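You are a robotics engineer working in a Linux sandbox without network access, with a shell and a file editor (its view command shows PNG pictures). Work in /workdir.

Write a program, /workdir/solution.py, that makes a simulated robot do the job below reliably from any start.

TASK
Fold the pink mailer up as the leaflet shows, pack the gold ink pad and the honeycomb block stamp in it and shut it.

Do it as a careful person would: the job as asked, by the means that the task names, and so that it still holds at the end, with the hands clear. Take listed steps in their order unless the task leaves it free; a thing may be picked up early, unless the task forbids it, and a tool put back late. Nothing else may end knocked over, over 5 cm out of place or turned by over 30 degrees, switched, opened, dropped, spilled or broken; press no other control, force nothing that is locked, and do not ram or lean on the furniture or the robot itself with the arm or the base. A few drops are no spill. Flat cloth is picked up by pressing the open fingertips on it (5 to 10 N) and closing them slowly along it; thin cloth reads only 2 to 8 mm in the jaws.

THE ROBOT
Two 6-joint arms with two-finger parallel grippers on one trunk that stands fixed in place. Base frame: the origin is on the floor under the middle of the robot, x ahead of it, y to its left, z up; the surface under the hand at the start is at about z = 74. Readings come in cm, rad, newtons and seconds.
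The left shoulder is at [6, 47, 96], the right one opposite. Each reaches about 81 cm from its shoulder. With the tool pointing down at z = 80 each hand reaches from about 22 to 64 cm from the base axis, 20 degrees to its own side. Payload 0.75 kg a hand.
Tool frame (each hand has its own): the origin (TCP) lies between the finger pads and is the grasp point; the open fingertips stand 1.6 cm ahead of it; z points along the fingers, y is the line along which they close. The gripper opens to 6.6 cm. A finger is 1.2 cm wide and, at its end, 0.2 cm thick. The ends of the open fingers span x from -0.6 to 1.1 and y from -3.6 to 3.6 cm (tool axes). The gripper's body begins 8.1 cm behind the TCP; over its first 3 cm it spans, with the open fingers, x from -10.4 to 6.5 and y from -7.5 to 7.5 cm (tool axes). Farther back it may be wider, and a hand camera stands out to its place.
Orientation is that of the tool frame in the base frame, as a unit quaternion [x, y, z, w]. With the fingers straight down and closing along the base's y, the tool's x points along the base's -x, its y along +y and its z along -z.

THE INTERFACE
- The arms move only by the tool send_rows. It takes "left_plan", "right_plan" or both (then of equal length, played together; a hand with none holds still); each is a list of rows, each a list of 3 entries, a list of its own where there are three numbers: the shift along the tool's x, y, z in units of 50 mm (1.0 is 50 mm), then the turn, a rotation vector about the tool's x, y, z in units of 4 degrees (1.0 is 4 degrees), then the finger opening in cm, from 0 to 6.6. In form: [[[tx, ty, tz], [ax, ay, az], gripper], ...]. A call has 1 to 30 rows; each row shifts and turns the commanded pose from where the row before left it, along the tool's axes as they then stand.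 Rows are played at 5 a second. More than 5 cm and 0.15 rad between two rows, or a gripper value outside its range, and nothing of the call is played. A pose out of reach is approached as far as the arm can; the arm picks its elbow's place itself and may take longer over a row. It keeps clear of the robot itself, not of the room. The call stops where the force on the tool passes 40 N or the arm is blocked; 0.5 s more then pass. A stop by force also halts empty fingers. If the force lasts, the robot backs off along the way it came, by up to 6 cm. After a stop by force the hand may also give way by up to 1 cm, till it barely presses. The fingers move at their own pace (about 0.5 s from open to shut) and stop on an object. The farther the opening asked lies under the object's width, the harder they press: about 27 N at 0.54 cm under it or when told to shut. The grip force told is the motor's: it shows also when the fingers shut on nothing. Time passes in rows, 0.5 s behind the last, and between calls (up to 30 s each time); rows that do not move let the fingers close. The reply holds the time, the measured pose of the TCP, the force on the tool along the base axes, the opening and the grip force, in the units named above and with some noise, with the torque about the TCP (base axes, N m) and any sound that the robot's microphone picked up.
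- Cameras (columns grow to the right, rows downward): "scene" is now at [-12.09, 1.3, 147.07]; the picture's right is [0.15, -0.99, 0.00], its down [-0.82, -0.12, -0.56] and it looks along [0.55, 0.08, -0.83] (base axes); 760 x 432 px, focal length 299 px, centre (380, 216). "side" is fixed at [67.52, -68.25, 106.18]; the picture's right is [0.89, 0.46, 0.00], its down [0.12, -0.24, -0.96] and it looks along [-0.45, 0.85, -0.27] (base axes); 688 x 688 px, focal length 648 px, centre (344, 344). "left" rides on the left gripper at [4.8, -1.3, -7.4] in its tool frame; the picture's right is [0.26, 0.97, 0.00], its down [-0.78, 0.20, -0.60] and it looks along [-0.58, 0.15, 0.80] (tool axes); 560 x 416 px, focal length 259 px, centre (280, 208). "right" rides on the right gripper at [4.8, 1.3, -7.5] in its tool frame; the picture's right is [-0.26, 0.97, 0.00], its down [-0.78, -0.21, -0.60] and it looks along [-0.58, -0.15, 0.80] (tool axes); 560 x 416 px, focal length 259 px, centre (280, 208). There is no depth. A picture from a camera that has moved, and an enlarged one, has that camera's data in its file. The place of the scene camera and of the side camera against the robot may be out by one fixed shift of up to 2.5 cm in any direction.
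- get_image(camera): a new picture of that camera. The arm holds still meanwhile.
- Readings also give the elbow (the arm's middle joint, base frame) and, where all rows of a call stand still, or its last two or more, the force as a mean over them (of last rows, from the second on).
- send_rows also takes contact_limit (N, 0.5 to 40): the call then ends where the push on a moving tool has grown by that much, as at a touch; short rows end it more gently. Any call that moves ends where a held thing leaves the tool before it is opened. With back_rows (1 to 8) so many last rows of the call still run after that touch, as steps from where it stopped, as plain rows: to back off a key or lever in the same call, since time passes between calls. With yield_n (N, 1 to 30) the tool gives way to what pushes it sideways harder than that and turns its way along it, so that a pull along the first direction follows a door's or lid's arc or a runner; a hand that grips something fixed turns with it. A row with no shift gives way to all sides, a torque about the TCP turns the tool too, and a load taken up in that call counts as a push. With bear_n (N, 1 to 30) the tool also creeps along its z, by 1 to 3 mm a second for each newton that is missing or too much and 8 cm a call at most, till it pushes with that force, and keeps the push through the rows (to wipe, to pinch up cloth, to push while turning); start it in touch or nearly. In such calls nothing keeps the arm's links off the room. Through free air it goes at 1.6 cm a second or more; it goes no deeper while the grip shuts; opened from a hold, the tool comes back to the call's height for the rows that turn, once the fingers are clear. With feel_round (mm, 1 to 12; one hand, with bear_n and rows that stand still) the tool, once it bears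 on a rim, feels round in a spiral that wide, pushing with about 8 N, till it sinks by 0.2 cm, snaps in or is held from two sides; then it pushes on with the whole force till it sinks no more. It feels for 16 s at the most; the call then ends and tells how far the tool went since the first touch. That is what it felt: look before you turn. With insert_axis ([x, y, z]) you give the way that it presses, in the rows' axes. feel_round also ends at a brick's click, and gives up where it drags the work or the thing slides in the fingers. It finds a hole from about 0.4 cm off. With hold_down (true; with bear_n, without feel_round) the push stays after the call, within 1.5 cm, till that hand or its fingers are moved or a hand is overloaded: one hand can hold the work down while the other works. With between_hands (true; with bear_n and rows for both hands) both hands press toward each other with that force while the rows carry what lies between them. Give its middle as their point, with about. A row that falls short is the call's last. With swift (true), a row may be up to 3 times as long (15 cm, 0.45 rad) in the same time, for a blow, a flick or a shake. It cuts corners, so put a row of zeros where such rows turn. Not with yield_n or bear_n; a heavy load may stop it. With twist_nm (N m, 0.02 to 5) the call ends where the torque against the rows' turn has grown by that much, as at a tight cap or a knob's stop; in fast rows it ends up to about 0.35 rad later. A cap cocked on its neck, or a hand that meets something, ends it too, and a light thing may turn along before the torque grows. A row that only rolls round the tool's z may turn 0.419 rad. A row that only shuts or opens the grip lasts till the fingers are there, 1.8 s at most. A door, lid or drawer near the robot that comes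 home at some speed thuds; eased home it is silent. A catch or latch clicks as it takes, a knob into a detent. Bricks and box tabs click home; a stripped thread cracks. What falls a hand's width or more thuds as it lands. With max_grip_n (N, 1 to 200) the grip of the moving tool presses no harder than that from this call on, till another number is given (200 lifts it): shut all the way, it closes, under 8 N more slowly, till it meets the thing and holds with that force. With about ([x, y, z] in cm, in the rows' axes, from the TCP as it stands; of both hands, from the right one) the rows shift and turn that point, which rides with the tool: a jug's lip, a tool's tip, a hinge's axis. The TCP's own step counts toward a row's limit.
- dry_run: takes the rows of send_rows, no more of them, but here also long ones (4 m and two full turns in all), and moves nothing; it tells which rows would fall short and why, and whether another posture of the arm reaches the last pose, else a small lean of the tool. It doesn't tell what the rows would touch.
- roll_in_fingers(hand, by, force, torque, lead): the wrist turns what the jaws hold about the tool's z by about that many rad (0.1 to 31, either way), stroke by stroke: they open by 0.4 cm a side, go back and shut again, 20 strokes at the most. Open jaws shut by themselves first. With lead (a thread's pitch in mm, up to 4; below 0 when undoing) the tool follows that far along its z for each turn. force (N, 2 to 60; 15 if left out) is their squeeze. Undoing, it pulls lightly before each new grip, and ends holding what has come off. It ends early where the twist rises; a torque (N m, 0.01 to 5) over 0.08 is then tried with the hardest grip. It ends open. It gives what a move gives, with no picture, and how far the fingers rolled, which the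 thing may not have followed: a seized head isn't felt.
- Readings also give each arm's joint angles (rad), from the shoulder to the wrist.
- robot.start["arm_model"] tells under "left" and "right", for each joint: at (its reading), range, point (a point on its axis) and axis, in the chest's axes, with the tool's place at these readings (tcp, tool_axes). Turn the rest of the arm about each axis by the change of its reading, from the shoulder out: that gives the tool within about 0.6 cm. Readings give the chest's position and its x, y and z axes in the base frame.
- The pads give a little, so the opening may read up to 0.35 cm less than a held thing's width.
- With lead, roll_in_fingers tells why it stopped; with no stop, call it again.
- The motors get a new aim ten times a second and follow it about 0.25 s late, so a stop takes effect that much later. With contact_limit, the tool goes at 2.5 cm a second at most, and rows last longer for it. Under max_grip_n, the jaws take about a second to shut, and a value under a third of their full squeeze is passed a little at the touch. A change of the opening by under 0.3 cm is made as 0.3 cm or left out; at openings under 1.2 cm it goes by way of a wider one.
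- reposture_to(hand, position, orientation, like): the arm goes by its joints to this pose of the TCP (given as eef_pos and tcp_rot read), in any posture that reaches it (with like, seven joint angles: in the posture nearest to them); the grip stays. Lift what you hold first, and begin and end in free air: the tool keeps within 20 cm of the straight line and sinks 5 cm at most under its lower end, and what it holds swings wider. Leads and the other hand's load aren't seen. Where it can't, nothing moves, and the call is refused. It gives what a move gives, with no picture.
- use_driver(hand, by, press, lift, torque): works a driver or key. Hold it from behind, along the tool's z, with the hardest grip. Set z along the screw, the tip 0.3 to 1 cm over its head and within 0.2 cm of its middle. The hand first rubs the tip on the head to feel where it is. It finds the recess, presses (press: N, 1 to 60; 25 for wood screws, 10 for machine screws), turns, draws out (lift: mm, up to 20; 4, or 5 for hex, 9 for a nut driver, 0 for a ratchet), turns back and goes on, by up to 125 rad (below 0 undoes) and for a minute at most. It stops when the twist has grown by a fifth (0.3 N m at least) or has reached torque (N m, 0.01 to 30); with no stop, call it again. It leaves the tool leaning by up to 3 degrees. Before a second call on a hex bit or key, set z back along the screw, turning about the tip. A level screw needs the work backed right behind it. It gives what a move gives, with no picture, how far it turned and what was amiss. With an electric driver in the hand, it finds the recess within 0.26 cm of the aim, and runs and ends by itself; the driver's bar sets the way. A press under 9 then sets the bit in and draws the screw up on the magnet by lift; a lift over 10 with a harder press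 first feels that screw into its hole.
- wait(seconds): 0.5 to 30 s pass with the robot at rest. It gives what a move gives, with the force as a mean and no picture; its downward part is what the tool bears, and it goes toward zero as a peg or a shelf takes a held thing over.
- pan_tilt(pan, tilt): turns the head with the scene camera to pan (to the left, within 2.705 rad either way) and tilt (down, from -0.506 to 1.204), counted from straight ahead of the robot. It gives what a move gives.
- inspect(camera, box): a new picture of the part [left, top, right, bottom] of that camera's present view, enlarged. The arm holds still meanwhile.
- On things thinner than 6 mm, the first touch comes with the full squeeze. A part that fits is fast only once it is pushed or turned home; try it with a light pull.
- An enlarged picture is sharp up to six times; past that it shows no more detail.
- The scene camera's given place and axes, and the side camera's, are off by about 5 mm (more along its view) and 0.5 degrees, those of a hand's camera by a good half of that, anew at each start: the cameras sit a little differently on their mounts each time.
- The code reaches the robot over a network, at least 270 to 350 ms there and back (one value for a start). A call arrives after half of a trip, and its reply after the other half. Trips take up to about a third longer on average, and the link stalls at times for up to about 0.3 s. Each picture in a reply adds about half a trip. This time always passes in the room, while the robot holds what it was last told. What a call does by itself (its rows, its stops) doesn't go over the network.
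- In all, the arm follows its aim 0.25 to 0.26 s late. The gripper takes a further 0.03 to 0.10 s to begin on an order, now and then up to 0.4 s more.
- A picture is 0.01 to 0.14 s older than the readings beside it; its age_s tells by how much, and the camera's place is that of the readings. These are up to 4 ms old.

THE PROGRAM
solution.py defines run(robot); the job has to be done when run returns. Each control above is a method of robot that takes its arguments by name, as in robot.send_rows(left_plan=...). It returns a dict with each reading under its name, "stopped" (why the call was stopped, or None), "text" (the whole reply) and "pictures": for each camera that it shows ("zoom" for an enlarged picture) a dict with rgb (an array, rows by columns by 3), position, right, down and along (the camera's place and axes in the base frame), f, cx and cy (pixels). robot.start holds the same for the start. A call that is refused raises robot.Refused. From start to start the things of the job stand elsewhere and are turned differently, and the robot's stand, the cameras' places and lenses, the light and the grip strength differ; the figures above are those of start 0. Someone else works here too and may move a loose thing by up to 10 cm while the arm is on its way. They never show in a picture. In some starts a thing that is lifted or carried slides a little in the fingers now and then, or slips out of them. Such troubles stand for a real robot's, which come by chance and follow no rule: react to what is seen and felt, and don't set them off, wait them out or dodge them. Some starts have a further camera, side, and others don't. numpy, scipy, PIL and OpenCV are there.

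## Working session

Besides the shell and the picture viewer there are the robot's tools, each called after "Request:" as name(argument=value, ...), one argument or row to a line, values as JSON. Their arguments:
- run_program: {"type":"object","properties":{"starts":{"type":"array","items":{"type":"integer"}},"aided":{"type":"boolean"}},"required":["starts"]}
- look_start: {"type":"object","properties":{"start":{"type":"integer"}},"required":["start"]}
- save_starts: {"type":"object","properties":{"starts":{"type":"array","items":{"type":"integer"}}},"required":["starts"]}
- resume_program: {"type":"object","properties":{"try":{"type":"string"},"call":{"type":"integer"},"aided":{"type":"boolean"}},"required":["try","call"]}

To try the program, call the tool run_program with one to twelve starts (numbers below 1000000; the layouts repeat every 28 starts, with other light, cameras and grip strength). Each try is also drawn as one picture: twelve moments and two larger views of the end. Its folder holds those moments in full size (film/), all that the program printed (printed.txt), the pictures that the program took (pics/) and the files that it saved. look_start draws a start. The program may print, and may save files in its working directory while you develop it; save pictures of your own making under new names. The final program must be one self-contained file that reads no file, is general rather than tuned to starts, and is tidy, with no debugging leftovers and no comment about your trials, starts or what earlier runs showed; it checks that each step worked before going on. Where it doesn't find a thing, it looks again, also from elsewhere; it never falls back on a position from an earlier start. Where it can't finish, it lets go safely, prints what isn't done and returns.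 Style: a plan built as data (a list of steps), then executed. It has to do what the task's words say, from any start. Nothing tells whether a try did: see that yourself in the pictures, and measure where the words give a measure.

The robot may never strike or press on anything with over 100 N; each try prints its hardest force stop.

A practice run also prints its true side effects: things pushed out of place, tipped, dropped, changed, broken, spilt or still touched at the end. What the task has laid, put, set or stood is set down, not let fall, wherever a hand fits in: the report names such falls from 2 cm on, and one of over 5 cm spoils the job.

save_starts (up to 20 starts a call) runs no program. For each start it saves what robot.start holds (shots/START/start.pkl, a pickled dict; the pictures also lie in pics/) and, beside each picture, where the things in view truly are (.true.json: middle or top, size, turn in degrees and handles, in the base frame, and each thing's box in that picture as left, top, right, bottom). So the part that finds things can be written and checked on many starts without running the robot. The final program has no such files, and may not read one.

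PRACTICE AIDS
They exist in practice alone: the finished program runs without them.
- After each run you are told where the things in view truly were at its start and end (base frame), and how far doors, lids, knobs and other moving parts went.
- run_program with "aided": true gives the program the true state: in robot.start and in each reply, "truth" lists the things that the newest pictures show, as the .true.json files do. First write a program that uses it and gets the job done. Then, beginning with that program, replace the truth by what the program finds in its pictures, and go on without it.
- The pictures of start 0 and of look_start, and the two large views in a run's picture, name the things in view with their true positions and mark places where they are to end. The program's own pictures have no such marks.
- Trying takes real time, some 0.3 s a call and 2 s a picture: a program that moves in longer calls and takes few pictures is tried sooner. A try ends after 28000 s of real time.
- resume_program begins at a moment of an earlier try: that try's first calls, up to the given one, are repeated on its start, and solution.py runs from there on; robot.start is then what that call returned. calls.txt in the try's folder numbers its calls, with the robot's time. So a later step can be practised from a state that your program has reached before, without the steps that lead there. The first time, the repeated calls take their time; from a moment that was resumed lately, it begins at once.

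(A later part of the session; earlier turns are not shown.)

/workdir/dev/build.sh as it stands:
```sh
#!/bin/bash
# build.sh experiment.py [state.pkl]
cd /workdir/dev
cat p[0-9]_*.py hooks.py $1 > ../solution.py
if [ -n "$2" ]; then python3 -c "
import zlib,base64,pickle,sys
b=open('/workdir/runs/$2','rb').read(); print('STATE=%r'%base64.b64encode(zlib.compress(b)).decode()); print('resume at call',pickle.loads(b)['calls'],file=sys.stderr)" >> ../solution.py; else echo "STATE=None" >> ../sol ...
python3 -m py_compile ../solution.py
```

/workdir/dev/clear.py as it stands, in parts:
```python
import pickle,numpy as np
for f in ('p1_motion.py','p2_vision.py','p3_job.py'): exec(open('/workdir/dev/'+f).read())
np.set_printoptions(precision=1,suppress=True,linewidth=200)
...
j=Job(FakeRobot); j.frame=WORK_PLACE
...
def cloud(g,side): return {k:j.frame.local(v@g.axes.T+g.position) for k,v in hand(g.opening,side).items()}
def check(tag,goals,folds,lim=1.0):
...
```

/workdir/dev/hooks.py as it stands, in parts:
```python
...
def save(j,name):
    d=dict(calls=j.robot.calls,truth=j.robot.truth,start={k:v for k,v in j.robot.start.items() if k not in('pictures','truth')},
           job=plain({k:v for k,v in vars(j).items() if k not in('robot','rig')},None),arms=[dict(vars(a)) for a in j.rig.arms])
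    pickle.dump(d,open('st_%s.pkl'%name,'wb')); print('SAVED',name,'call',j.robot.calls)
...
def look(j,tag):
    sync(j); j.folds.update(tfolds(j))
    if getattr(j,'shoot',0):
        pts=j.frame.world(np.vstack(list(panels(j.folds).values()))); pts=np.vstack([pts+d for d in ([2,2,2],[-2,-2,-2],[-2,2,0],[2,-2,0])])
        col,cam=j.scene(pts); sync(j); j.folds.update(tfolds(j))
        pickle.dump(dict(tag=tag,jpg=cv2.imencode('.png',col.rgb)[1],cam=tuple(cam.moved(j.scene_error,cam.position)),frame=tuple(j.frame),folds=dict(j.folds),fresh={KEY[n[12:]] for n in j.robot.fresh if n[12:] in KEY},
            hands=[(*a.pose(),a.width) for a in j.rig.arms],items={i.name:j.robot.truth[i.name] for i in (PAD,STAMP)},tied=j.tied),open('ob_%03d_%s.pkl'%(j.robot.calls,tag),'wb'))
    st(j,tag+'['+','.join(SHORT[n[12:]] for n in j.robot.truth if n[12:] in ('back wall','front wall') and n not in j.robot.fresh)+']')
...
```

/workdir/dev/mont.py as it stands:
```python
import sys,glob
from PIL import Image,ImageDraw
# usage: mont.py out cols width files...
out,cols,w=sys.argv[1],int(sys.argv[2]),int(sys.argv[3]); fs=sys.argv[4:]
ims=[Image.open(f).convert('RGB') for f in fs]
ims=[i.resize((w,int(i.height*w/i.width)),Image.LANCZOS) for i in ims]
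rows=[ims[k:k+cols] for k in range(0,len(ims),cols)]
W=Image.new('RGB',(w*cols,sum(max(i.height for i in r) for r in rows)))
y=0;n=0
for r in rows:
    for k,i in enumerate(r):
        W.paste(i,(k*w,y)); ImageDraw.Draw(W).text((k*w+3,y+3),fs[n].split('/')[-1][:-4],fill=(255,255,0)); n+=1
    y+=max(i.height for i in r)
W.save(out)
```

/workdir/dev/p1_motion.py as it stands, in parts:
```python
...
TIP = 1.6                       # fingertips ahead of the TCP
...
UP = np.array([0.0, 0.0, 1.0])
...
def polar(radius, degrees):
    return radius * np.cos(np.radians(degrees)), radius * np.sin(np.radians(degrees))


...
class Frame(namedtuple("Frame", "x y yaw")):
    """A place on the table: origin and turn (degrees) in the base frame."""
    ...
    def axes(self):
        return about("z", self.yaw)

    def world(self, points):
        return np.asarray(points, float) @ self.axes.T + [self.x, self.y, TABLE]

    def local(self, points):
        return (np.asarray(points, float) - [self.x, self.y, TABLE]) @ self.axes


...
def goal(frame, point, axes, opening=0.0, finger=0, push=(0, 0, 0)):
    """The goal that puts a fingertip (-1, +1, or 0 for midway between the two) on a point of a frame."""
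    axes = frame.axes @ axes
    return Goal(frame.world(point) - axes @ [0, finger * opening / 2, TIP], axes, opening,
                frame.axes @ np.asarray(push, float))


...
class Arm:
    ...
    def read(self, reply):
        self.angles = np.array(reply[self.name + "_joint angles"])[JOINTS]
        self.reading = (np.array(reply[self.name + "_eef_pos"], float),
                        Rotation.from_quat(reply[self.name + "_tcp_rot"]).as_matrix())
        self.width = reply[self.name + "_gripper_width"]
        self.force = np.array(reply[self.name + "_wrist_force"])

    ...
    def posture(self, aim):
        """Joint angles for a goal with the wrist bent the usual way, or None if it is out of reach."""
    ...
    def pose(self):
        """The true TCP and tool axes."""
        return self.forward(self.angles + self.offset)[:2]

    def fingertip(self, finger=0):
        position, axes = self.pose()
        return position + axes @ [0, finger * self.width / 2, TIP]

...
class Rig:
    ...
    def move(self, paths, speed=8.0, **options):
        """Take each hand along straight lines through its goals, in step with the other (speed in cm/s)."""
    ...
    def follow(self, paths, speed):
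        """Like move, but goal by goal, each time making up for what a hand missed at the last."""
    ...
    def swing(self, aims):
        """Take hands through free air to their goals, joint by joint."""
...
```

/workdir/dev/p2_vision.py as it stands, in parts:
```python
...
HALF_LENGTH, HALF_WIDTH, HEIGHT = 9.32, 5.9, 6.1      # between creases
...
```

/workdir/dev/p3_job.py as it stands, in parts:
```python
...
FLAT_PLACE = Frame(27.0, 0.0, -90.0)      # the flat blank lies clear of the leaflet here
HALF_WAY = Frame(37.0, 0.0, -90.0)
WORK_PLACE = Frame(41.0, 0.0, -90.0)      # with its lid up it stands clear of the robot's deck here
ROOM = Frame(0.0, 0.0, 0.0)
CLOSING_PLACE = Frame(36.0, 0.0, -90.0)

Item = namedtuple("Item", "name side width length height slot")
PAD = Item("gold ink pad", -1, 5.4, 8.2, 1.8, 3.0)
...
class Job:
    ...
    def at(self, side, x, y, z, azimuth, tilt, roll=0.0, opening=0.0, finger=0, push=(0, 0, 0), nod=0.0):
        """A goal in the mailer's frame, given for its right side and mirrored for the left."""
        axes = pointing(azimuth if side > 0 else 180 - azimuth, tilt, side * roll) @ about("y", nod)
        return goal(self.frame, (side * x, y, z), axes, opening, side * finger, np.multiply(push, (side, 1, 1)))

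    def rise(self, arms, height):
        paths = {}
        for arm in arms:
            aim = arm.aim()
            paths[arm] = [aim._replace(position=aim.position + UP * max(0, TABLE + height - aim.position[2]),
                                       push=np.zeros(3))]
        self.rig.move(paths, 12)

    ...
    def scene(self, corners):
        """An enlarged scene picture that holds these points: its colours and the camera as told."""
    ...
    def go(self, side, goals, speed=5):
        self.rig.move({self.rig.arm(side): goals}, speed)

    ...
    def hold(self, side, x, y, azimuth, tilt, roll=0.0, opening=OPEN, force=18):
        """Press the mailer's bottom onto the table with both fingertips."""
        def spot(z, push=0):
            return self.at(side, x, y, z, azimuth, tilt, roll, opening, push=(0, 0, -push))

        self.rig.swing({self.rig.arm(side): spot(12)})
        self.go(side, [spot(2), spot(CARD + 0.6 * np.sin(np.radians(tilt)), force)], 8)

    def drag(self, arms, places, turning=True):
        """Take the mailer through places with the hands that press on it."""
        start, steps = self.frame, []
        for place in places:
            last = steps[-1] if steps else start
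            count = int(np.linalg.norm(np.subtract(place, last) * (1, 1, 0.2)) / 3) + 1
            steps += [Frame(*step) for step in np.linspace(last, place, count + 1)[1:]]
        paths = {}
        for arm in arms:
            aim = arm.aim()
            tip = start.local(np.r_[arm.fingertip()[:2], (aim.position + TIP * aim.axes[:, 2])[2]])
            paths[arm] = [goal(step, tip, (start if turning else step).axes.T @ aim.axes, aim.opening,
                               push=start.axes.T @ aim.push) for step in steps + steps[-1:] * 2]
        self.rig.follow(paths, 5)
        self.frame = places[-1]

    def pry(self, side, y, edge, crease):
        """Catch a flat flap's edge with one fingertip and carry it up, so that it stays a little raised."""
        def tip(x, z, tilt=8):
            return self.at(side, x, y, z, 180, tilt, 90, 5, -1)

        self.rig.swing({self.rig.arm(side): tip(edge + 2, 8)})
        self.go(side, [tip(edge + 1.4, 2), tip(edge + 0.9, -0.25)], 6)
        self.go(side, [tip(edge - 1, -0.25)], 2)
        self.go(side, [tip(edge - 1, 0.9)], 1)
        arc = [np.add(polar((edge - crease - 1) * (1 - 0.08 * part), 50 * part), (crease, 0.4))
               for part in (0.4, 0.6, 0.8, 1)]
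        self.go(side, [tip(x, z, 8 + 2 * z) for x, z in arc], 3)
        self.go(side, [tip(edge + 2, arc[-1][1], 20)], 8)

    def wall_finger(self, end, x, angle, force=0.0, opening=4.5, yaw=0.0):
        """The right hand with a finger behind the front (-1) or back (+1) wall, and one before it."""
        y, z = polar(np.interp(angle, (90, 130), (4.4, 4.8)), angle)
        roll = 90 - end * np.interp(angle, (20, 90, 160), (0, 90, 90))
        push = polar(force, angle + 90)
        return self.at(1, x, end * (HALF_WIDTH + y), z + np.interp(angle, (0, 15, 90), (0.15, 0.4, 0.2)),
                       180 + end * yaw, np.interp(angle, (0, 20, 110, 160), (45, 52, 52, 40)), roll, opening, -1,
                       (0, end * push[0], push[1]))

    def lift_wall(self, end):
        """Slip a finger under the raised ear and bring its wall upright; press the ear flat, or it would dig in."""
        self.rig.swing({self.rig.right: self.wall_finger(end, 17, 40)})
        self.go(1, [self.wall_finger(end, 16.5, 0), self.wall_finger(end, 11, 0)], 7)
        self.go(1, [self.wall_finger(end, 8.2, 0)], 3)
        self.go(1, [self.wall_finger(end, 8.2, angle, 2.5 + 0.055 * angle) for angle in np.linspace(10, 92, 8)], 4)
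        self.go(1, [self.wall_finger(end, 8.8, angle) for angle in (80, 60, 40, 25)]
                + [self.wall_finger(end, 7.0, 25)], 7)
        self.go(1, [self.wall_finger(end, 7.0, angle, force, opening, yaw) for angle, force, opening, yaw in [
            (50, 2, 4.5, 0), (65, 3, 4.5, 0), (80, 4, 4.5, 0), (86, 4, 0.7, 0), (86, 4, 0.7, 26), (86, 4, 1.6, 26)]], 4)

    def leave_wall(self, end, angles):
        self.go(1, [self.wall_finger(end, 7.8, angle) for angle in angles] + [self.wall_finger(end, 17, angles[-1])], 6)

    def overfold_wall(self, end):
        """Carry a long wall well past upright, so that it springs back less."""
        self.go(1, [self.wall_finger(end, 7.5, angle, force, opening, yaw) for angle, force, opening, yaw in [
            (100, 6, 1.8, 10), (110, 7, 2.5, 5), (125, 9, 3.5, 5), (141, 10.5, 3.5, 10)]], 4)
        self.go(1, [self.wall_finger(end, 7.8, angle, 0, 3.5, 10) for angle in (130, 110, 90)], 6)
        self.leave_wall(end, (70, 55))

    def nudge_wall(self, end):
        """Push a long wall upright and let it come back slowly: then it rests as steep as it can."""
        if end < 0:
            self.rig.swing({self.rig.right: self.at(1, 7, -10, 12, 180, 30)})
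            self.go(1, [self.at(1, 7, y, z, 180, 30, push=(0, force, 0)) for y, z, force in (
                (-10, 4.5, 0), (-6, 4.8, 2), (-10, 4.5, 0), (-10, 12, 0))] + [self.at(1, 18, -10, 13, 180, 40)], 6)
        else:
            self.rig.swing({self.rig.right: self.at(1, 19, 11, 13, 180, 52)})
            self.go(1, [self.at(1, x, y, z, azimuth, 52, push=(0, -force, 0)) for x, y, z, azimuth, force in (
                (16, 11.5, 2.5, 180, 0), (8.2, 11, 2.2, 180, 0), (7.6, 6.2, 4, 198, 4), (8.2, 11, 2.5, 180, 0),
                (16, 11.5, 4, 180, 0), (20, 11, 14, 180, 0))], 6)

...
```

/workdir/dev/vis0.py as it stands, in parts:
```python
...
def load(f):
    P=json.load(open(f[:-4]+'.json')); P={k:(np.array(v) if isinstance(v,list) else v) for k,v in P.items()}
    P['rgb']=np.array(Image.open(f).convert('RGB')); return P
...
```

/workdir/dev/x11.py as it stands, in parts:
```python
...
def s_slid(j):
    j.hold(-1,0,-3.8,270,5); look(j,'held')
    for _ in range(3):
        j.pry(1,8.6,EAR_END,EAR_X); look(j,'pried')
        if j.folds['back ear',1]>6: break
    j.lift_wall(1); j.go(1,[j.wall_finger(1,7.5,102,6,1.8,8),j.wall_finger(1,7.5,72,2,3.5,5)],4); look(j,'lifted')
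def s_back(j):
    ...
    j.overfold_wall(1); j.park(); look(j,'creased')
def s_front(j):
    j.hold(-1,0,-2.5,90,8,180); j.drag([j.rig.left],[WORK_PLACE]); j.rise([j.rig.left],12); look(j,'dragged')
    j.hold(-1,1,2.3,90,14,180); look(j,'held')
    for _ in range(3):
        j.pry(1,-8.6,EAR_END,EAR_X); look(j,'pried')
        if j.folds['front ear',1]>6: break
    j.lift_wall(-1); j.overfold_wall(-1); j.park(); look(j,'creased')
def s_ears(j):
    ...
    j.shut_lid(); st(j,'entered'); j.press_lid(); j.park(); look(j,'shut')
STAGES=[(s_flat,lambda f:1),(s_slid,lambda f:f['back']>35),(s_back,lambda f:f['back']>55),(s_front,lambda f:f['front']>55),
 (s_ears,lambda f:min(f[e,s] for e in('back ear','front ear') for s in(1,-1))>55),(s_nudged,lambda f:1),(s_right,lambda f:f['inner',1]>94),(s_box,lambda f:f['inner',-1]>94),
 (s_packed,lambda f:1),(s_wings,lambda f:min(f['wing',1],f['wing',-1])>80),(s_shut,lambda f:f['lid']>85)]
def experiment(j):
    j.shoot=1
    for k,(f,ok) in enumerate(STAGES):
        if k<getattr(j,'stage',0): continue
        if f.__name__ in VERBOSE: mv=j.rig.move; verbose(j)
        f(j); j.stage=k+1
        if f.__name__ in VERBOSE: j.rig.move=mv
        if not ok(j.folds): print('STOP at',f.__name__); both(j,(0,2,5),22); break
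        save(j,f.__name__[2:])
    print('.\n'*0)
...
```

```bash
cd /workdir/dev; python3 - <<'E'
s=open('p3_job.py').read()
def cut(s,a,b,new):
    i=s.index(a); k=s.index(b,i) if b else len(s); return s[:i]+new+s[k:]
s=cut(s,"    def drag(","    def pry(",'''    def drag(self, arms, places, turning=True):
        """Take the mailer through places with the hands that press on it."""
        start, steps = self.frame, [self.frame]
        for place in places:
            count = int(np.linalg.norm(np.subtract(place, steps[-1]) * (1, 1, 0.2)) / 3) + 1
            steps += [Frame(*step) for step in np.linspace(steps[-1], place, count + 1)[1:]]
        paths = {}
        for arm in arms:
            aim = arm.aim()
            tip = start.local(np.r_[arm.fingertip()[:2], (aim.position + TIP * aim.axes[:, 2])[2]])
            path = [goal(step, tip, (start if turning else step).axes.T @ aim.axes, aim.opening) for step in steps]
            ways = [b.position - a.position for a, b in zip(path, path[1:])]
            paths[arm] = [step._replace(push=3 * way / max(np.linalg.norm(way), 1) - 6 * UP)
                          for step, way in zip(path + path[-1:], [0 * UP] + ways + ways[-1:])]
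        self.rig.follow(paths, 5)
        self.rig.move({arm: [arm.aim()._replace(position=np.r_[arm.pose()[0][:2], arm.aim().position[2]], push=-6 * UP)]
                       for arm in arms})
        self.frame = places[-1]

''')
s=cut(s,"    def wall_finger(","    def nudge_wall(",'''    def wall_finger(self, end, x, angle, force=0.0, opening=4.5, yaw=0.0):
        """The right hand with a finger behind the front (-1) or back (+1) wall, and one before it."""
        y, z = polar(4.4, angle)
        roll = 90 - end * np.interp(angle, (20, 90, 145), (0, 90, 110))
        push = polar(force, angle + 90)
        return self.at(1, x, end * (HALF_WIDTH + y), z + np.interp(angle, (0, 15, 90), (0.15, 0.4, 0.2)),
                       180 + end * yaw, np.interp(angle, (0, 20), (45, 52)), roll, opening, -1,
                       (0, end * push[0], push[1]))

    def lift_wall(self, end):
        """Slip a finger under the raised ear and lift its wall, which then stays half way up."""
        self.rig.swing({self.rig.right: self.wall_finger(end, 17, 40)})
        self.go(1, [self.wall_finger(end, 16.5, 0), self.wall_finger(end, 11, 0)], 7)
        self.go(1, [self.wall_finger(end, 8.2, 0)], 3)
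        self.go(1, [self.wall_finger(end, 8.2, angle, 2.5 + 0.055 * angle) for angle in np.linspace(10, 92, 8)], 4)
        self.go(1, [self.wall_finger(end, 8.8, angle) for angle in (80, 60, 40, 25)] + [self.wall_finger(end, 17, 25)], 7)

    def crease_wall(self, end):
        """Fold a half raised wall far over. Its ear is pressed flat on the way, or it would dig in."""
        first = max(self.folds[WALLS[end]] - 12, 20)
        self.rig.swing({self.rig.right: self.wall_finger(end, 17, max(first, 40))})
        self.go(1, [self.wall_finger(end, 16.5, first), self.wall_finger(end, 7.2, first)], 6)
        self.go(1, [self.wall_finger(end, 7.2, *stage) for stage in (
            (max(first, 50), 2), (65, 3), (80, 4), (86, 4, 0.7), (86, 4, 0.7, 26), (100, 6, 1, 18))], 4)
        self.go(1, [self.wall_finger(end, 7.4, *stage) for stage in (
            (110, 8, 1.8, 8), (120, 9, 3.3), (130, 10, 4.5), (140, 10, 5), (148 + 4 * end, 11, 5.3))], 4)
        self.go(1, [self.wall_finger(end, 7.8, angle) for angle in (135, 110, 85, 60)] + [self.wall_finger(end, 17, 60)], 7)

''')
s=s.replace('CLOSING_PLACE = Frame(36.0, 0.0, -90.0)\n','CLOSING_PLACE = Frame(36.0, 0.0, -90.0)\nWALLS = {-1: "front", 1: "back"}\n')
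open('p3_job.py','w').write(s)
s=open('x11.py').read()
s=cut(s,"    j.lift_wall(1); j.go(","def s_front(",'''    j.lift_wall(1); j.rise([j.rig.right],8); look(j,'lifted')
def s_back(j):
    j.drag([j.rig.left],[HALF_WAY]); j.rise([j.rig.left],12); look(j,'dragged')
    j.hold(-1,1,-3.3,125,45,180); look(j,'held')
    j.crease_wall(1); j.rise([j.rig.right],8); look(j,'creased')
''')
s=s.replace("j.hold(-1,0,-2.5,90,8,180); j.drag","j.drag").replace("j.lift_wall(-1); j.overfold_wall(-1);","j.lift_wall(-1); look(j,'lifted'); j.crease_wall(-1);")
open('x11.py','w').write(s)
E
./build.sh x11.py; cat > c2.py <<'E'
exec(open('clear.py').read())
j.frame=HALF_WAY
for a,f,o,y in [(100, 6, 1, 18),(110, 8, 1.8, 8), (120, 9, 3.3,0), (130, 10, 4.5,0), (140, 10, 5,0)]:
  check('%s'%a,{1:j.wall_finger(1,7.4,a,f,o,y),-1:j.at(-1,1,-3.3,.72,125,45,180,6.6)},{'back':a},.5)
E
python3 c2.py
```

```text
100 | R q=[  30   46   89   67   57 -127], f-1/back -0.1, f-1/lid 0.2, f-1/back earR 0.4, f-1/wingR 0.4, f+1/back 0.2, f+1/lid 0.3, f+1/back earR THRU, f+1/wingR THRU, L q=[  68   40  107 -106   24  -48], f+1/front 0.1, dummy/deck 0.0, hands 11.0
110 | R q=[  31   41  100   78   48 -135], f-1/back -0.1, f-1/lid 0.4, f-1/back earR 0.2, f+1/wingR THRU, rail/wingR 0.5, L q=[  68   40  107 -106   24  -48], f+1/front 0.1, dummy/deck 0.0, hands 9.7
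120 | R q=[  34   38  108   92   41 -146], f-1/back -0.1, f-1/back earR 0.1, f+1/wingR 0.1, rail/wingR 0.3, L q=[  68   40  107 -106   24  -48], f+1/front 0.1, dummy/deck 0.0, hands 7.9
130 | R q=[  35   38  110   95   40 -153], f-1/back -0.1, f-1/back earR 0.1, f+1/wingR 0.2, L q=[  68   40  107 -106   24  -48], f+1/front 0.1, cam/lid -0.1, cam/tuck 0.2, dummy/deck 0.0, hands 6.9
140 | R q=[  35   39  112   98   40 -160], f-1/back -0.1, f-1/back earR 0.1, f+1/wingR -0.1, L q=[  68   40  107 -106   24  -48], f-1/lid -0.1, f-1/wingL THRU, f+1/front 0.1, rail/lid 0.0, rail/wingL THRU, cam/lid THRU, cam/tuck -0.1, dummy/deck 0.0, wrist/lid 0.3, wrist/tuck 0.2, hands 6.5
```

Request:
run_program(
  starts=[3],
  aided=true,
)

```text
start 3: the program ran to its end; ended at 250 s after 170 calls; force stops 0; side effects: parcel is still touched; picture: runs/051_start3/film.png
truly, at the start (base frame, cm): pink mailer middle [29.5, 0.7, 74.1], turned -120.0 degrees; gold ink pad middle [39.5, 32.0, 74.9], turned 152.0 degrees; pink mailer inside top [29.8, 0.5, 74.3], turned -120.0 degrees; honeycomb block stamp middle [36.8, -35.5, 74.9], turned -96.0 degrees; pink mailer right lid wing middle [39.8, -17.2, 74.1], turned to 0.0 degrees (shut 90.0, open 0.0); pink mailer right back ear middle [31.4, -13.8, 74.1], turned to 0.0 degrees (shut 90.0, open 0.0); pink mailer lid middle [44.9, -8.1, 74.1], turned to -0.0 degrees (shut 90.0, open 0.0); pink mailer left front ear middle [27.6, 15.2, 74.1], turned to -0.0 degrees (shut 90.0, open 0.0); pink mailer left outer wall middle [35.6, 11.5, 74.1], turned to -0.0 degrees (shut 90.0, open 0.0); pink mailer left wall top middle [37.3, 14.4, 74.1], turned to 0.0 degrees (shut 90.0, open 0.0); pink mailer back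 wall middle [37.3, -3.7, 74.1], turned to -0.0 degrees (shut 90.0, open 0.0); pink mailer left inner wall middle [39.0, 17.3, 74.1], turned to 0.0 degrees (shut 90.0, open 0.0); pink mailer tuck flap middle [52.2, -12.3, 74.1], turned to -0.0 degrees (shut 90.0, open 0.0); pink mailer right outer wall middle [23.3, -10.1, 74.1], turned to -0.0 degrees (shut 90.0, open 0.0); pink mailer right wall top middle [21.7, -13.0, 74.1], turned to 0.0 degrees (shut 90.0, open 0.0); pink mailer right inner wall middle [20.0, -15.9, 74.1], turned to 0.0 degrees (shut 90.0, open 0.0)
truly, at the end (base frame, cm): pink mailer middle [27.4, 0.9, 74.1], turned -95.0 degrees; gold ink pad middle [36.3, 36.6, 74.9], turned 90.0 degrees; pink mailer inside top [27.8, 0.9, 74.3], turned -95.0 degrees; honeycomb block stamp middle [36.8, -35.5, 74.9], turned -96.0 degrees; pink mailer front wall middle [18.5, 1.7, 74.2], turned to 1.3 degrees (shut 90.0, open 0.0); pink mailer right back ear middle [34.2, -11.1, 76.5], turned to 20.3 degrees (shut 90.0, open 0.0); pink mailer right lid wing middle [42.3, -10.8, 80.8], turned to -1.0 degrees (shut 90.0, open 0.0); pink mailer back wall middle [35.8, 0.2, 75.9], turned to 33.9 degrees (shut 90.0, open 0.0); pink mailer left front ear middle [19.6, 13.3, 74.2], turned to 0.0 degrees (shut 90.0, open 0.0); pink mailer right wall top middle [26.0, -14.8, 74.2], turned to -0.0 degrees (shut 90.0, open 0.0); pink mailer right inner wall middle [25.8, -18.1, 74.2], turned to -0.0 degrees (shut 90.0, open 0.0); pink mailer left outer wall middle [28.4, 13.3, 74.2], turned to 0.4 degrees (shut 90.0, open 0.0); pink mailer right front ear middle [17.6, -9.9, 74.2], turned to 0.1 degrees (shut 90.0, open 0.0); pink mailer right outer wall middle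 [26.3, -11.4, 74.2], turned to 0.3 degrees (shut 90.0, open 0.0); pink mailer left wall top middle [28.7, 16.7, 74.2], turned to -0.0 degrees (shut 90.0, open 0.0); pink mailer left back ear middle [36.7, 11.8, 75.8], turned to 0.1 degrees (shut 90.0, open 0.0)
truly, parts that move: pink mailer right lid wing turns from 90 (shut) to 0 (open) degrees: 0 at the start, -3.7 to 0.1 on the way, -1 at the end; pink mailer right back ear turns from 90 (shut) to 0 (open) degrees: 0 at the start, -0.1 to 44.3 on the way, 20.3 at the end; pink mailer lid turns from 90 (shut) to 0 (open) degrees: -0 at the start, -0 to -0 on the way, -0 at the end; pink mailer left front ear turns from 90 (shut) to 0 (open) degrees: -0 at the start, -0 to 0.1 on the way, 0 at the end; pink mailer left outer wall turns from 90 (shut) to 0 (open) degrees: -0 at the start, -0 to 0.4 on the way, 0.4 at the end; pink mailer left wall top turns from 90 (shut) to 0 (open) degrees: 0 at the start, 0 to 0 on the way, -0 at the end; pink mailer back wall turns from 90 (shut) to 0 (open) degrees: -0 at the start, -0 to 79.2 on the way, 33.9 at the end; pink mailer left inner wall turns from 90 (shut) to 0 (open) degrees: 0 at the start, 0 to 0 on the way, -0 at the end
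89 start[B] |  | 29.5 0.7 74.1 -120 t0 
137 square[B,F] |  | 27.3 1.0 74.1 -96 t0 
SAVED flat call 137
142 held[] |  | 27.3 1.0 74.1 -96 t0 
155 pried[] | Rbe=16 | 27.4 1.0 74.1 -95 t0 
168 lifted[] | B=34 Rbe=20 | 27.4 0.9 74.1 -95 t0 
STOP at s_slid
```

```bash
cd /workdir/dev; sed -i "s/f\['back'\]>35/f['back']>25/" x11.py; sed -i "s/^def experiment(j):/def experiment(j):\n    print(j.frame,getattr(j,'tied',0))/" x11.py; ./build.sh x11.py 051_start3/st_flat.pkl
```

```text
resume at call 137
```

Request:
resume_program(
  try="051_start3",
  call=137,
  aided=true,
)

```text
start 3: the program ran to its end; ended at 267 s after 51 calls; force stops 0; side effects: none; picture: runs/052_start3/film.png
truly, at the start (base frame, cm): pink mailer middle [29.5, 0.7, 74.1], turned -120.0 degrees; gold ink pad middle [39.5, 32.0, 74.9], turned 152.0 degrees; pink mailer inside top [29.8, 0.5, 74.3], turned -120.0 degrees; honeycomb block stamp middle [36.8, -35.5, 74.9], turned -96.0 degrees; pink mailer right lid wing middle [39.8, -17.2, 74.1], turned to 0.0 degrees (shut 90.0, open 0.0); pink mailer right back ear middle [31.4, -13.8, 74.1], turned to 0.0 degrees (shut 90.0, open 0.0); pink mailer lid middle [44.9, -8.1, 74.1], turned to -0.0 degrees (shut 90.0, open 0.0); pink mailer left front ear middle [27.6, 15.2, 74.1], turned to -0.0 degrees (shut 90.0, open 0.0); pink mailer left outer wall middle [35.6, 11.5, 74.1], turned to -0.0 degrees (shut 90.0, open 0.0); pink mailer left wall top middle [37.3, 14.4, 74.1], turned to 0.0 degrees (shut 90.0, open 0.0); pink mailer back wall middle [37.3, -3.7, 74.1], turned to -0.0 degrees (shut 90.0, open 0.0); pink mailer left inner wall middle [39.0, 17.3, 74.1], turned to 0.0 degrees (shut 90.0, open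 0.0); pink mailer tuck flap middle [52.2, -12.3, 74.1], turned to -0.0 degrees (shut 90.0, open 0.0); pink mailer right outer wall middle [23.3, -10.1, 74.1], turned to -0.0 degrees (shut 90.0, open 0.0); pink mailer right wall top middle [21.7, -13.0, 74.1], turned to 0.0 degrees (shut 90.0, open 0.0); pink mailer right inner wall middle [20.0, -15.9, 74.1], turned to 0.0 degrees (shut 90.0, open 0.0)
truly, at the end (base frame, cm): pink mailer middle [35.9, -0.4, 74.2], turned -90.0 degrees; gold ink pad middle [36.3, 36.6, 74.9], turned 90.0 degrees; pink mailer inside top [36.3, -0.4, 74.3], turned -90.0 degrees; honeycomb block stamp middle [36.8, -35.5, 74.9], turned -96.0 degrees; pink mailer right wall top middle [36.0, -16.2, 74.2], turned to 0.0 degrees (shut 90.0, open 0.0); pink mailer right inner wall middle [36.0, -19.6, 74.2], turned to 0.0 degrees (shut 90.0, open 0.0); pink mailer right outer wall middle [36.0, -12.8, 74.2], turned to 0.1 degrees (shut 90.0, open 0.0); pink mailer right back ear middle [44.0, -11.9, 76.3], turned to 19.6 degrees (shut 90.0, open 0.0); pink mailer right front ear middle [27.1, -12.1, 74.2], turned to 0.1 degrees (shut 90.0, open 0.0); pink mailer front wall middle [27.0, -0.5, 74.2], turned to 1.1 degrees (shut 90.0, open 0.0); pink mailer left front ear middle [27.0, 11.1, 74.2], turned to 0.0 degrees (shut 90.0, open 0.0); pink mailer left outer wall middle [35.8, 12.0, 74.2], turned to -0.0 degrees (shut 90.0, open 0.0); pink mailer back wall middle [44.5, -0.4, 75.6], turned to 29.0 degrees (shut 90.0, open 0.0); pink mailer right lid wing middle [52.3, -10.8, 79.9], turned to -0.9 degrees (shut 90.0, open 0.0); pink mailer left wall top middle [35.8, 15.3, 74.2], turned to 0.0 degrees (shut 90.0, open 0.0); pink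 mailer left back ear middle [44.3, 11.2, 75.6], turned to 0.1 degrees (shut 90.0, open 0.0)
truly, parts that move: pink mailer right lid wing turns from 90 (shut) to 0 (open) degrees: 0 at the start, -4 to 0.1 on the way, -0.9 at the end; pink mailer right back ear turns from 90 (shut) to 0 (open) degrees: 0 at the start, -0.1 to 44.1 on the way, 19.6 at the end; pink mailer lid turns from 90 (shut) to 0 (open) degrees: -0 at the start, -0 to -0 on the way, -0 at the end; pink mailer left front ear turns from 90 (shut) to 0 (open) degrees: -0 at the start, -0 to -0 on the way, 0 at the end; pink mailer left outer wall turns from 90 (shut) to 0 (open) degrees: -0 at the start, -0 to 0.4 on the way, -0 at the end; pink mailer left wall top turns from 90 (shut) to 0 (open) degrees: 0 at the start, 0 to 0 on the way, 0 at the end; pink mailer back wall turns from 90 (shut) to 0 (open) degrees: -0 at the start, -0 to 78.4 on the way, 29 at the end; pink mailer left inner wall turns from 90 (shut) to 0 (open) degrees: 0 at the start, 0 to 0 on the way, -0 at the end
Frame(x=np.float64(27.28742681365466), y=np.float64(1.123362741866516), yaw=np.float64(-96.46579289018781)) [-0.01  0.16 -0.3 ]
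142 held[] |  | 27.3 1.0 74.1 -96 t0 
155 pried[] | Rbe=16 | 27.4 1.0 74.1 -95 t0 
168 lifted[] | B=33 Rbe=20 | 27.4 0.9 74.1 -95 t0 
SAVED slid call 168
170 drag |  | 27.4 0.9 74.1 -95 t0 l[-0.1 -4.   0.6] e[-0.  -0.   0.2] F[-9 -3 16] w6.53
172 drag | B=31 | 29.1 0.0 74.1 -94 t0 l[ 0.7 -1.9  0.5] e[ 0.6 -0.4  0.2] F[-7 -8 11] w6.60
174 drag |  | 31.4 -0.1 74.1 -93 t0 l[0.5 0.7 0.5] e[ 0.7 -0.5  0.2] F[-6 -8 11] w6.60
176 drag | B=29 | 33.5 -0.3 74.1 -91 t0 l[0.5 3.1 0.5] e[ 0.8 -0.7  0.1] F[-5 -8 10] w6.60
178 drag |  | 35.9 -0.5 74.1 -89 t0 l[0.6 5.8 0.5] e[ 0.8 -0.5  0.2] F[ -7 -10  11] w6.60
180 drag |  | 36.0 -0.5 74.1 -89 t0 l[0.5 5.8 0.5] e[ 0.9 -0.5  0.1] F[ 8  0 10] w6.60
182 drag |  | 36.0 -0.6 74.1 -89 t0 l[0.7 5.8 0.5] e[0.2 0.  0.2] F[-11  -8  14] w6.53
184 rise |  | 35.9 -0.4 74.2 -90 t0 l[-0.  -3.8  9.6] e[ 0.   0.1 -0.8] F[ 1  1 -3] w6.60
185 dragged[] |  | 35.9 -0.4 74.2 -90 t0 
188 hold |  | 35.9 -0.4 74.2 -90 t0 l[-1.1 -3.3 11.5] e[-0.1  0.  -0.4] F[ 6  2 -3] w6.60
FAILED left hand would fall short: row 3, 4, 5, 6, 7, 8, 9, 10, 11 (row 3: the arm would meet the robot's body; short by 0.7 cm and 0.0 rad; no clear posture reaches the last pose from here; it does with the tool turned by [-0.227, -0.07, -0.122] rad about the base axes) [('experiment', 1097), ('s_back', 1057), ('hold', 655), ('go', 631), ('move', 1023), ('move', 230), ('play', 198)]
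```

```bash
cd /workdir; ls runs/052_start3/film shots/3 shots/3/pics; python3 -c "
import json
for t in json.load(open('shots/3/pics/000_scene.true.json')):
    if 'mailer' not in t['name']: print(t)
" 2>&1 | cut -c1-300; python3 dev/mont.py dev/m1.png 4 500 $(for i in 0 3 5 8 11 14 17 20 22 24 26 27; do ls shots/$i/pics/*scene.png; done)
```

```text
runs/052_start3/film:
00_0s.png
01_18s.png
02_36s.png
03_59s.png
04_76s.png
05_95s.png
06_108s.png
07_132s.png
08_161s.png
09_191s.png
10_227s.png
11_267s.png

shots/3:
pics
start.pkl

shots/3/pics:
000_left.json
000_left.png
000_left.true.json
000_right.json
000_right.png
000_right.true.json
000_scene.json
000_scene.png
000_scene.true.json
000_side.json
000_side.png
000_side.true.json
Traceback (most recent call last):
  File "<string>", line 4, in <module>
    if 'mailer' not in t['name']: print(t)
                       ~^^^^^^^^
TypeError: string indices must be integers, not 'str'
```

View /workdir/dev/m1.png

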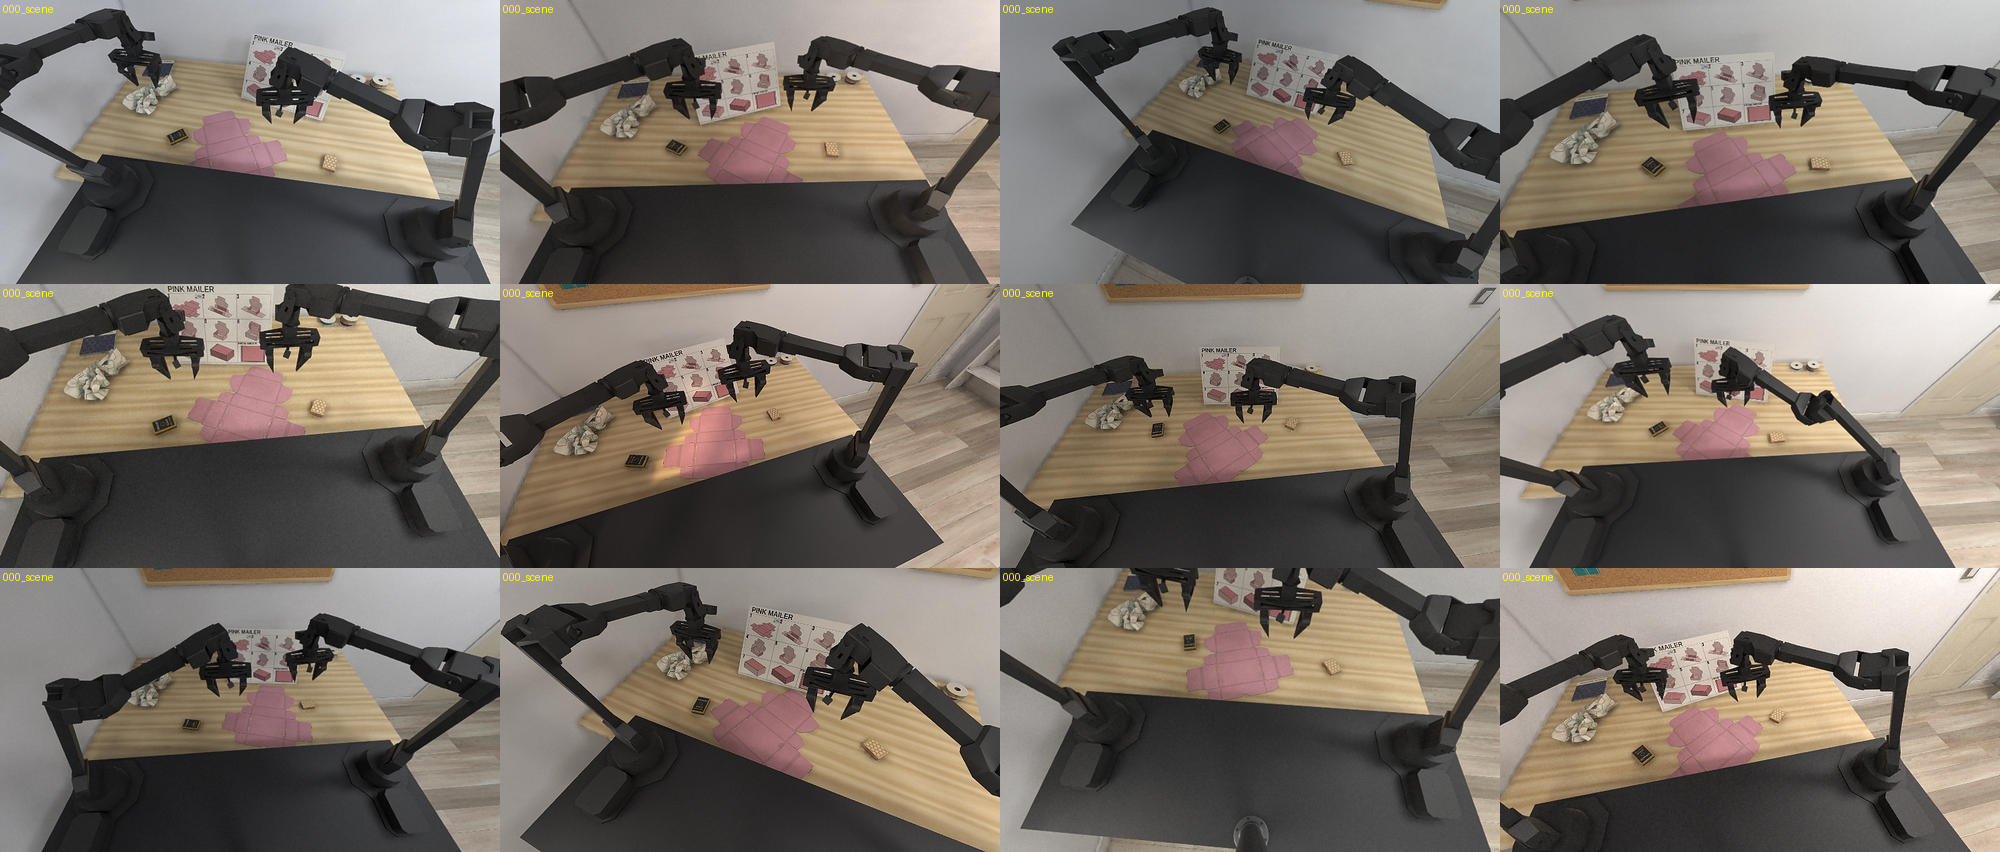

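```bash
cd /workdir/dev; cat > c2.py <<'E'
exec(open('clear.py').read())
for x0 in (34,36):
 j.frame=Frame(x0,0,-90)
 for az,tilt,roll,X,Y,o in [(125,45,180,1,-1.5,6.6),(135,45,180,0,-3.3,4),(145,45,180,0,-3.3,4),(150,45,180,1,-3.8,3),(110,50,0,0,-3,6.6),(120,52,0,0,-3.5,5),(135,52,0,0,-3.5,4)]:
    g=j.at(-1,X,Y,.72,az,tilt,roll,o); q=j.rig.left.posture(g); C=cloud(g,-1); out=[]
    for k,p in C.items():
        r=np.hypot(p[:,1]-5.9,p[:,2]); a=np.degrees(np.arctan2(p[:,2],p[:,1]-5.9))
        m=(np.abs(p[:,0])<8.4)&(r<23); m2=(np.abs(p[:,0])<13.4)&(r<17)&~m
        out.append('%s %s/%s'%(k,'%d@%d'%(a[m].min(),r[m][a[m].argmin()]) if m.any() else '-', '%d'%a[m2].min() if m2.any() else '-'))
    w=j.frame.world(np.vstack(list(C.values()))); d=np.hypot(np.maximum(w[:,0]-18,0),np.maximum(w[:,2]-83.3,0)).min()
    print(x0,az,tilt,roll,X,Y,o,'q5',None if q is None else np.round(np.degrees(q[3:])),'deck %.1f minz %.1f'%(d,min(p[:,2].min() for k,p in C.items() if k[0]!='f')),' '.join(out))
E
python3 c2.py; python3 - <<'E'
from PIL import Image
a=Image.open('/workdir/runs/052_start3/film/11_267s.png'); print(a.size); a.save('/workdir/dev/m1.png')
E
```

```text
34 125 45 180 1 -1.5 6.6 q5 [-106.   25.  -47.] deck 0.0 minz 0.6 f-1 131@11/134 f+1 146@16/- rail 134@12/129 cam 123@13/- dummy 155@21/- wrist 136@17/140
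34 135 45 180 0 -3.3 4 q5 [-124.   20.  -37.] deck 0.0 minz 0.6 f-1 136@12/153 f+1 148@16/- rail 133@12/129 cam 127@16/- dummy 156@21/- wrist 137@18/143
34 145 45 180 0 -3.3 4 q5 [-154.   16.  -18.] deck 0.3 minz 0.6 f-1 132@12/147 f+1 147@16/- rail 126@10/123 cam 125@16/- dummy -/153 wrist 134@16/134
34 150 45 180 1 -3.8 3 q5 None deck 0.8 minz 0.6 f-1 134@12/143 f+1 147@16/- rail 130@11/122 cam 125@16/- dummy -/151 wrist 136@15/133
34 110 50 0 0 -3 6.6 q5 [-88.  40. 132.] deck 0.0 minz 1.7 f-1 151@17/- f+1 144@14/- rail 145@17/144 cam 160@19/- dummy 118@19/- wrist 140@22/-
34 120 52 0 0 -3.5 5 q5 [-107.   36.  142.] deck 0.0 minz 1.4 f-1 152@17/- f+1 145@14/161 rail 145@16/142 cam 161@19/- dummy 120@19/- wrist 140@22/-
34 135 52 0 0 -3.5 4 q5 [-138.   30.  158.] deck 0.0 minz 1.4 f-1 151@17/- f+1 141@13/153 rail 140@12/135 cam 159@17/- dummy 118@18/- wrist 136@18/144
36 125 45 180 1 -1.5 6.6 q5 [-107.   23.  -48.] deck 0.3 minz 0.6 f-1 131@11/134 f+1 146@16/- rail 134@12/129 cam 123@13/- dummy 155@21/- wrist 136@17/140
36 135 45 180 0 -3.3 4 q5 [-126.   18.  -38.] deck 0.2 minz 0.6 f-1 136@12/153 f+1 148@16/- rail 133@12/129 cam 127@16/- dummy 156@21/- wrist 137@18/143
36 145 45 180 0 -3.3 4 q5 [-159.   15.  -15.] deck 2.3 minz 0.6 f-1 132@12/147 f+1 147@16/- rail 126@10/123 cam 125@16/- dummy -/153 wrist 134@16/134
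36 150 45 180 1 -3.8 3 q5 None deck 2.8 minz 0.6 f-1 134@12/143 f+1 147@16/- rail 130@11/122 cam 125@16/- dummy -/151 wrist 136@15/133
36 110 50 0 0 -3 6.6 q5 [-89.  39. 130.] deck 1.0 minz 1.7 f-1 151@17/- f+1 144@14/- rail 145@17/144 cam 160@19/- dummy 118@19/- wrist 140@22/-
36 120 52 0 0 -3.5 5 q5 [-108.   34.  142.] deck 0.5 minz 1.4 f-1 152@17/- f+1 145@14/161 rail 145@16/142 cam 161@19/- dummy 120@19/- wrist 140@22/-
36 135 52 0 0 -3.5 4 q5 [-141.   28.  158.] deck 1.6 minz 1.4 f-1 151@17/- f+1 141@13/153 rail 140@12/135 cam 159@17/- dummy 118@18/- wrist 136@18/144
(640, 400)
```

View /workdir/dev/m1.png

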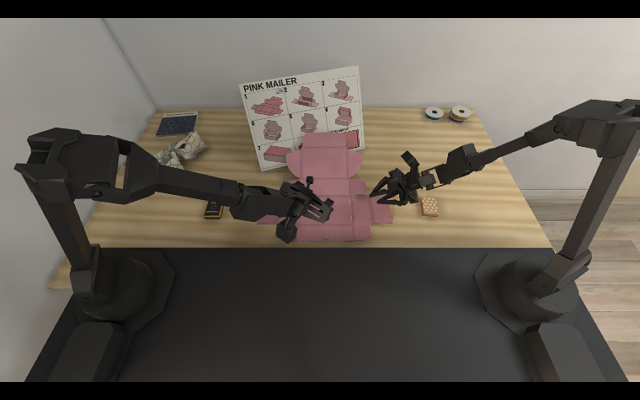

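```bash
cd /workdir; ls runs/051_start3/pics | grep scene | head -4; python3 - <<'E'
from PIL import Image
import glob
a=Image.open(sorted(glob.glob('/workdir/runs/051_start3/pics/*scene.png'))[-1]).crop((260,20,500,200)).resize((960,720),Image.LANCZOS)
b=Image.open('/workdir/shots/3/pics/000_side.png')
m=Image.new('RGB',(960+688,720)); m.paste(a,(0,0)); m.paste(b,(960,0)); m.save('/workdir/dev/m1.png')
E
```

```text
000_scene.json
000_scene.png
007_scene.json
007_scene.png
```

View /workdir/dev/m1.png

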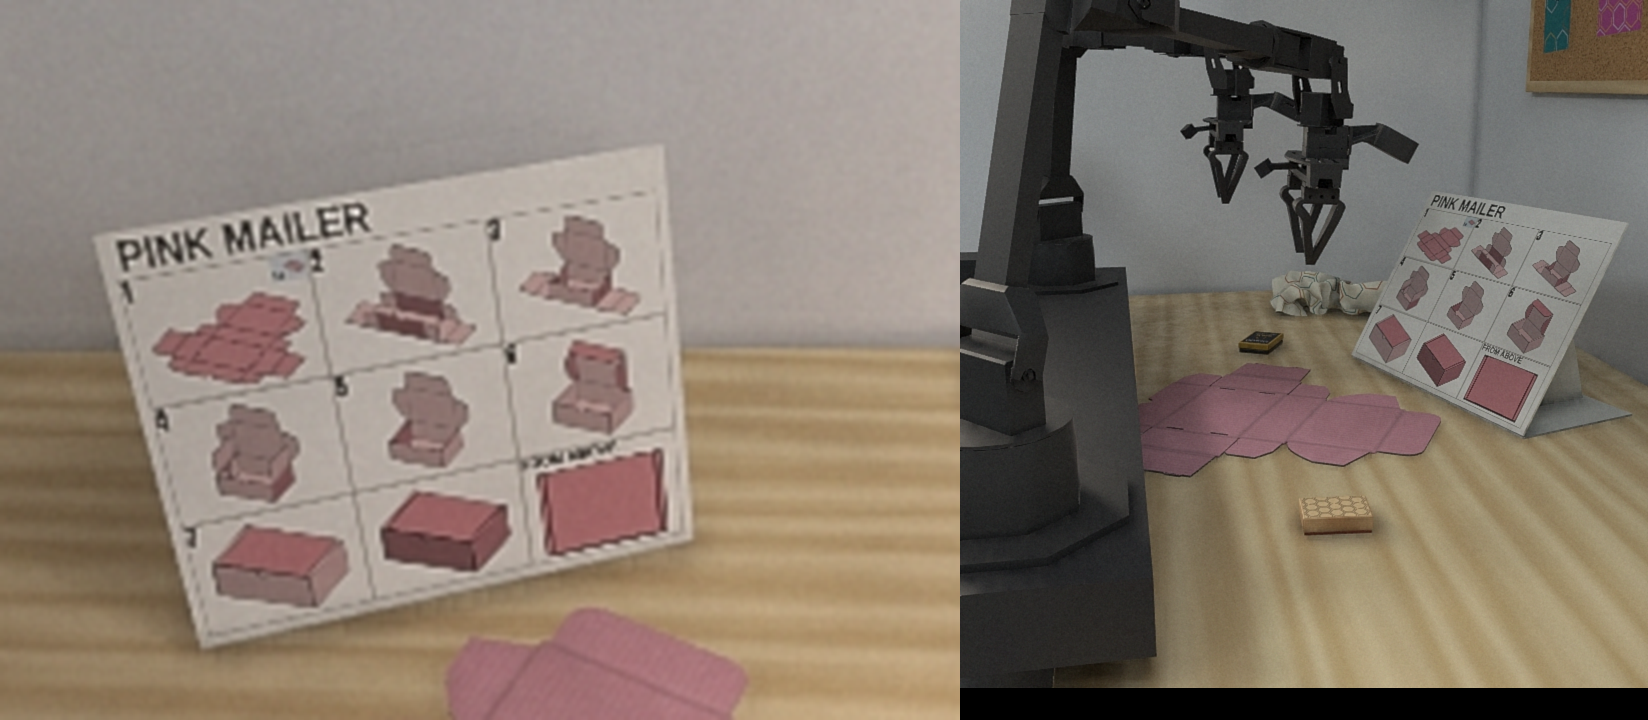

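```bash
cd /workdir/dev; sed -i 's/^HALF_WAY = Frame(37.0/HALF_WAY = Frame(39.0/; s/for angle in np.linspace(10, 92, 8)\], 4)/for angle in np.linspace(10, 96 + 6 * end, 9)], 4)/' p3_job.py; sed -i 's/j.hold(-1,1,-3.3,125,45,180)/j.hold(-1,1,-2.2,125,45,180)/' x11.py;  ./build.sh x11.py 051_start3/st_flat.pkl
```

```text
resume at call 137
```

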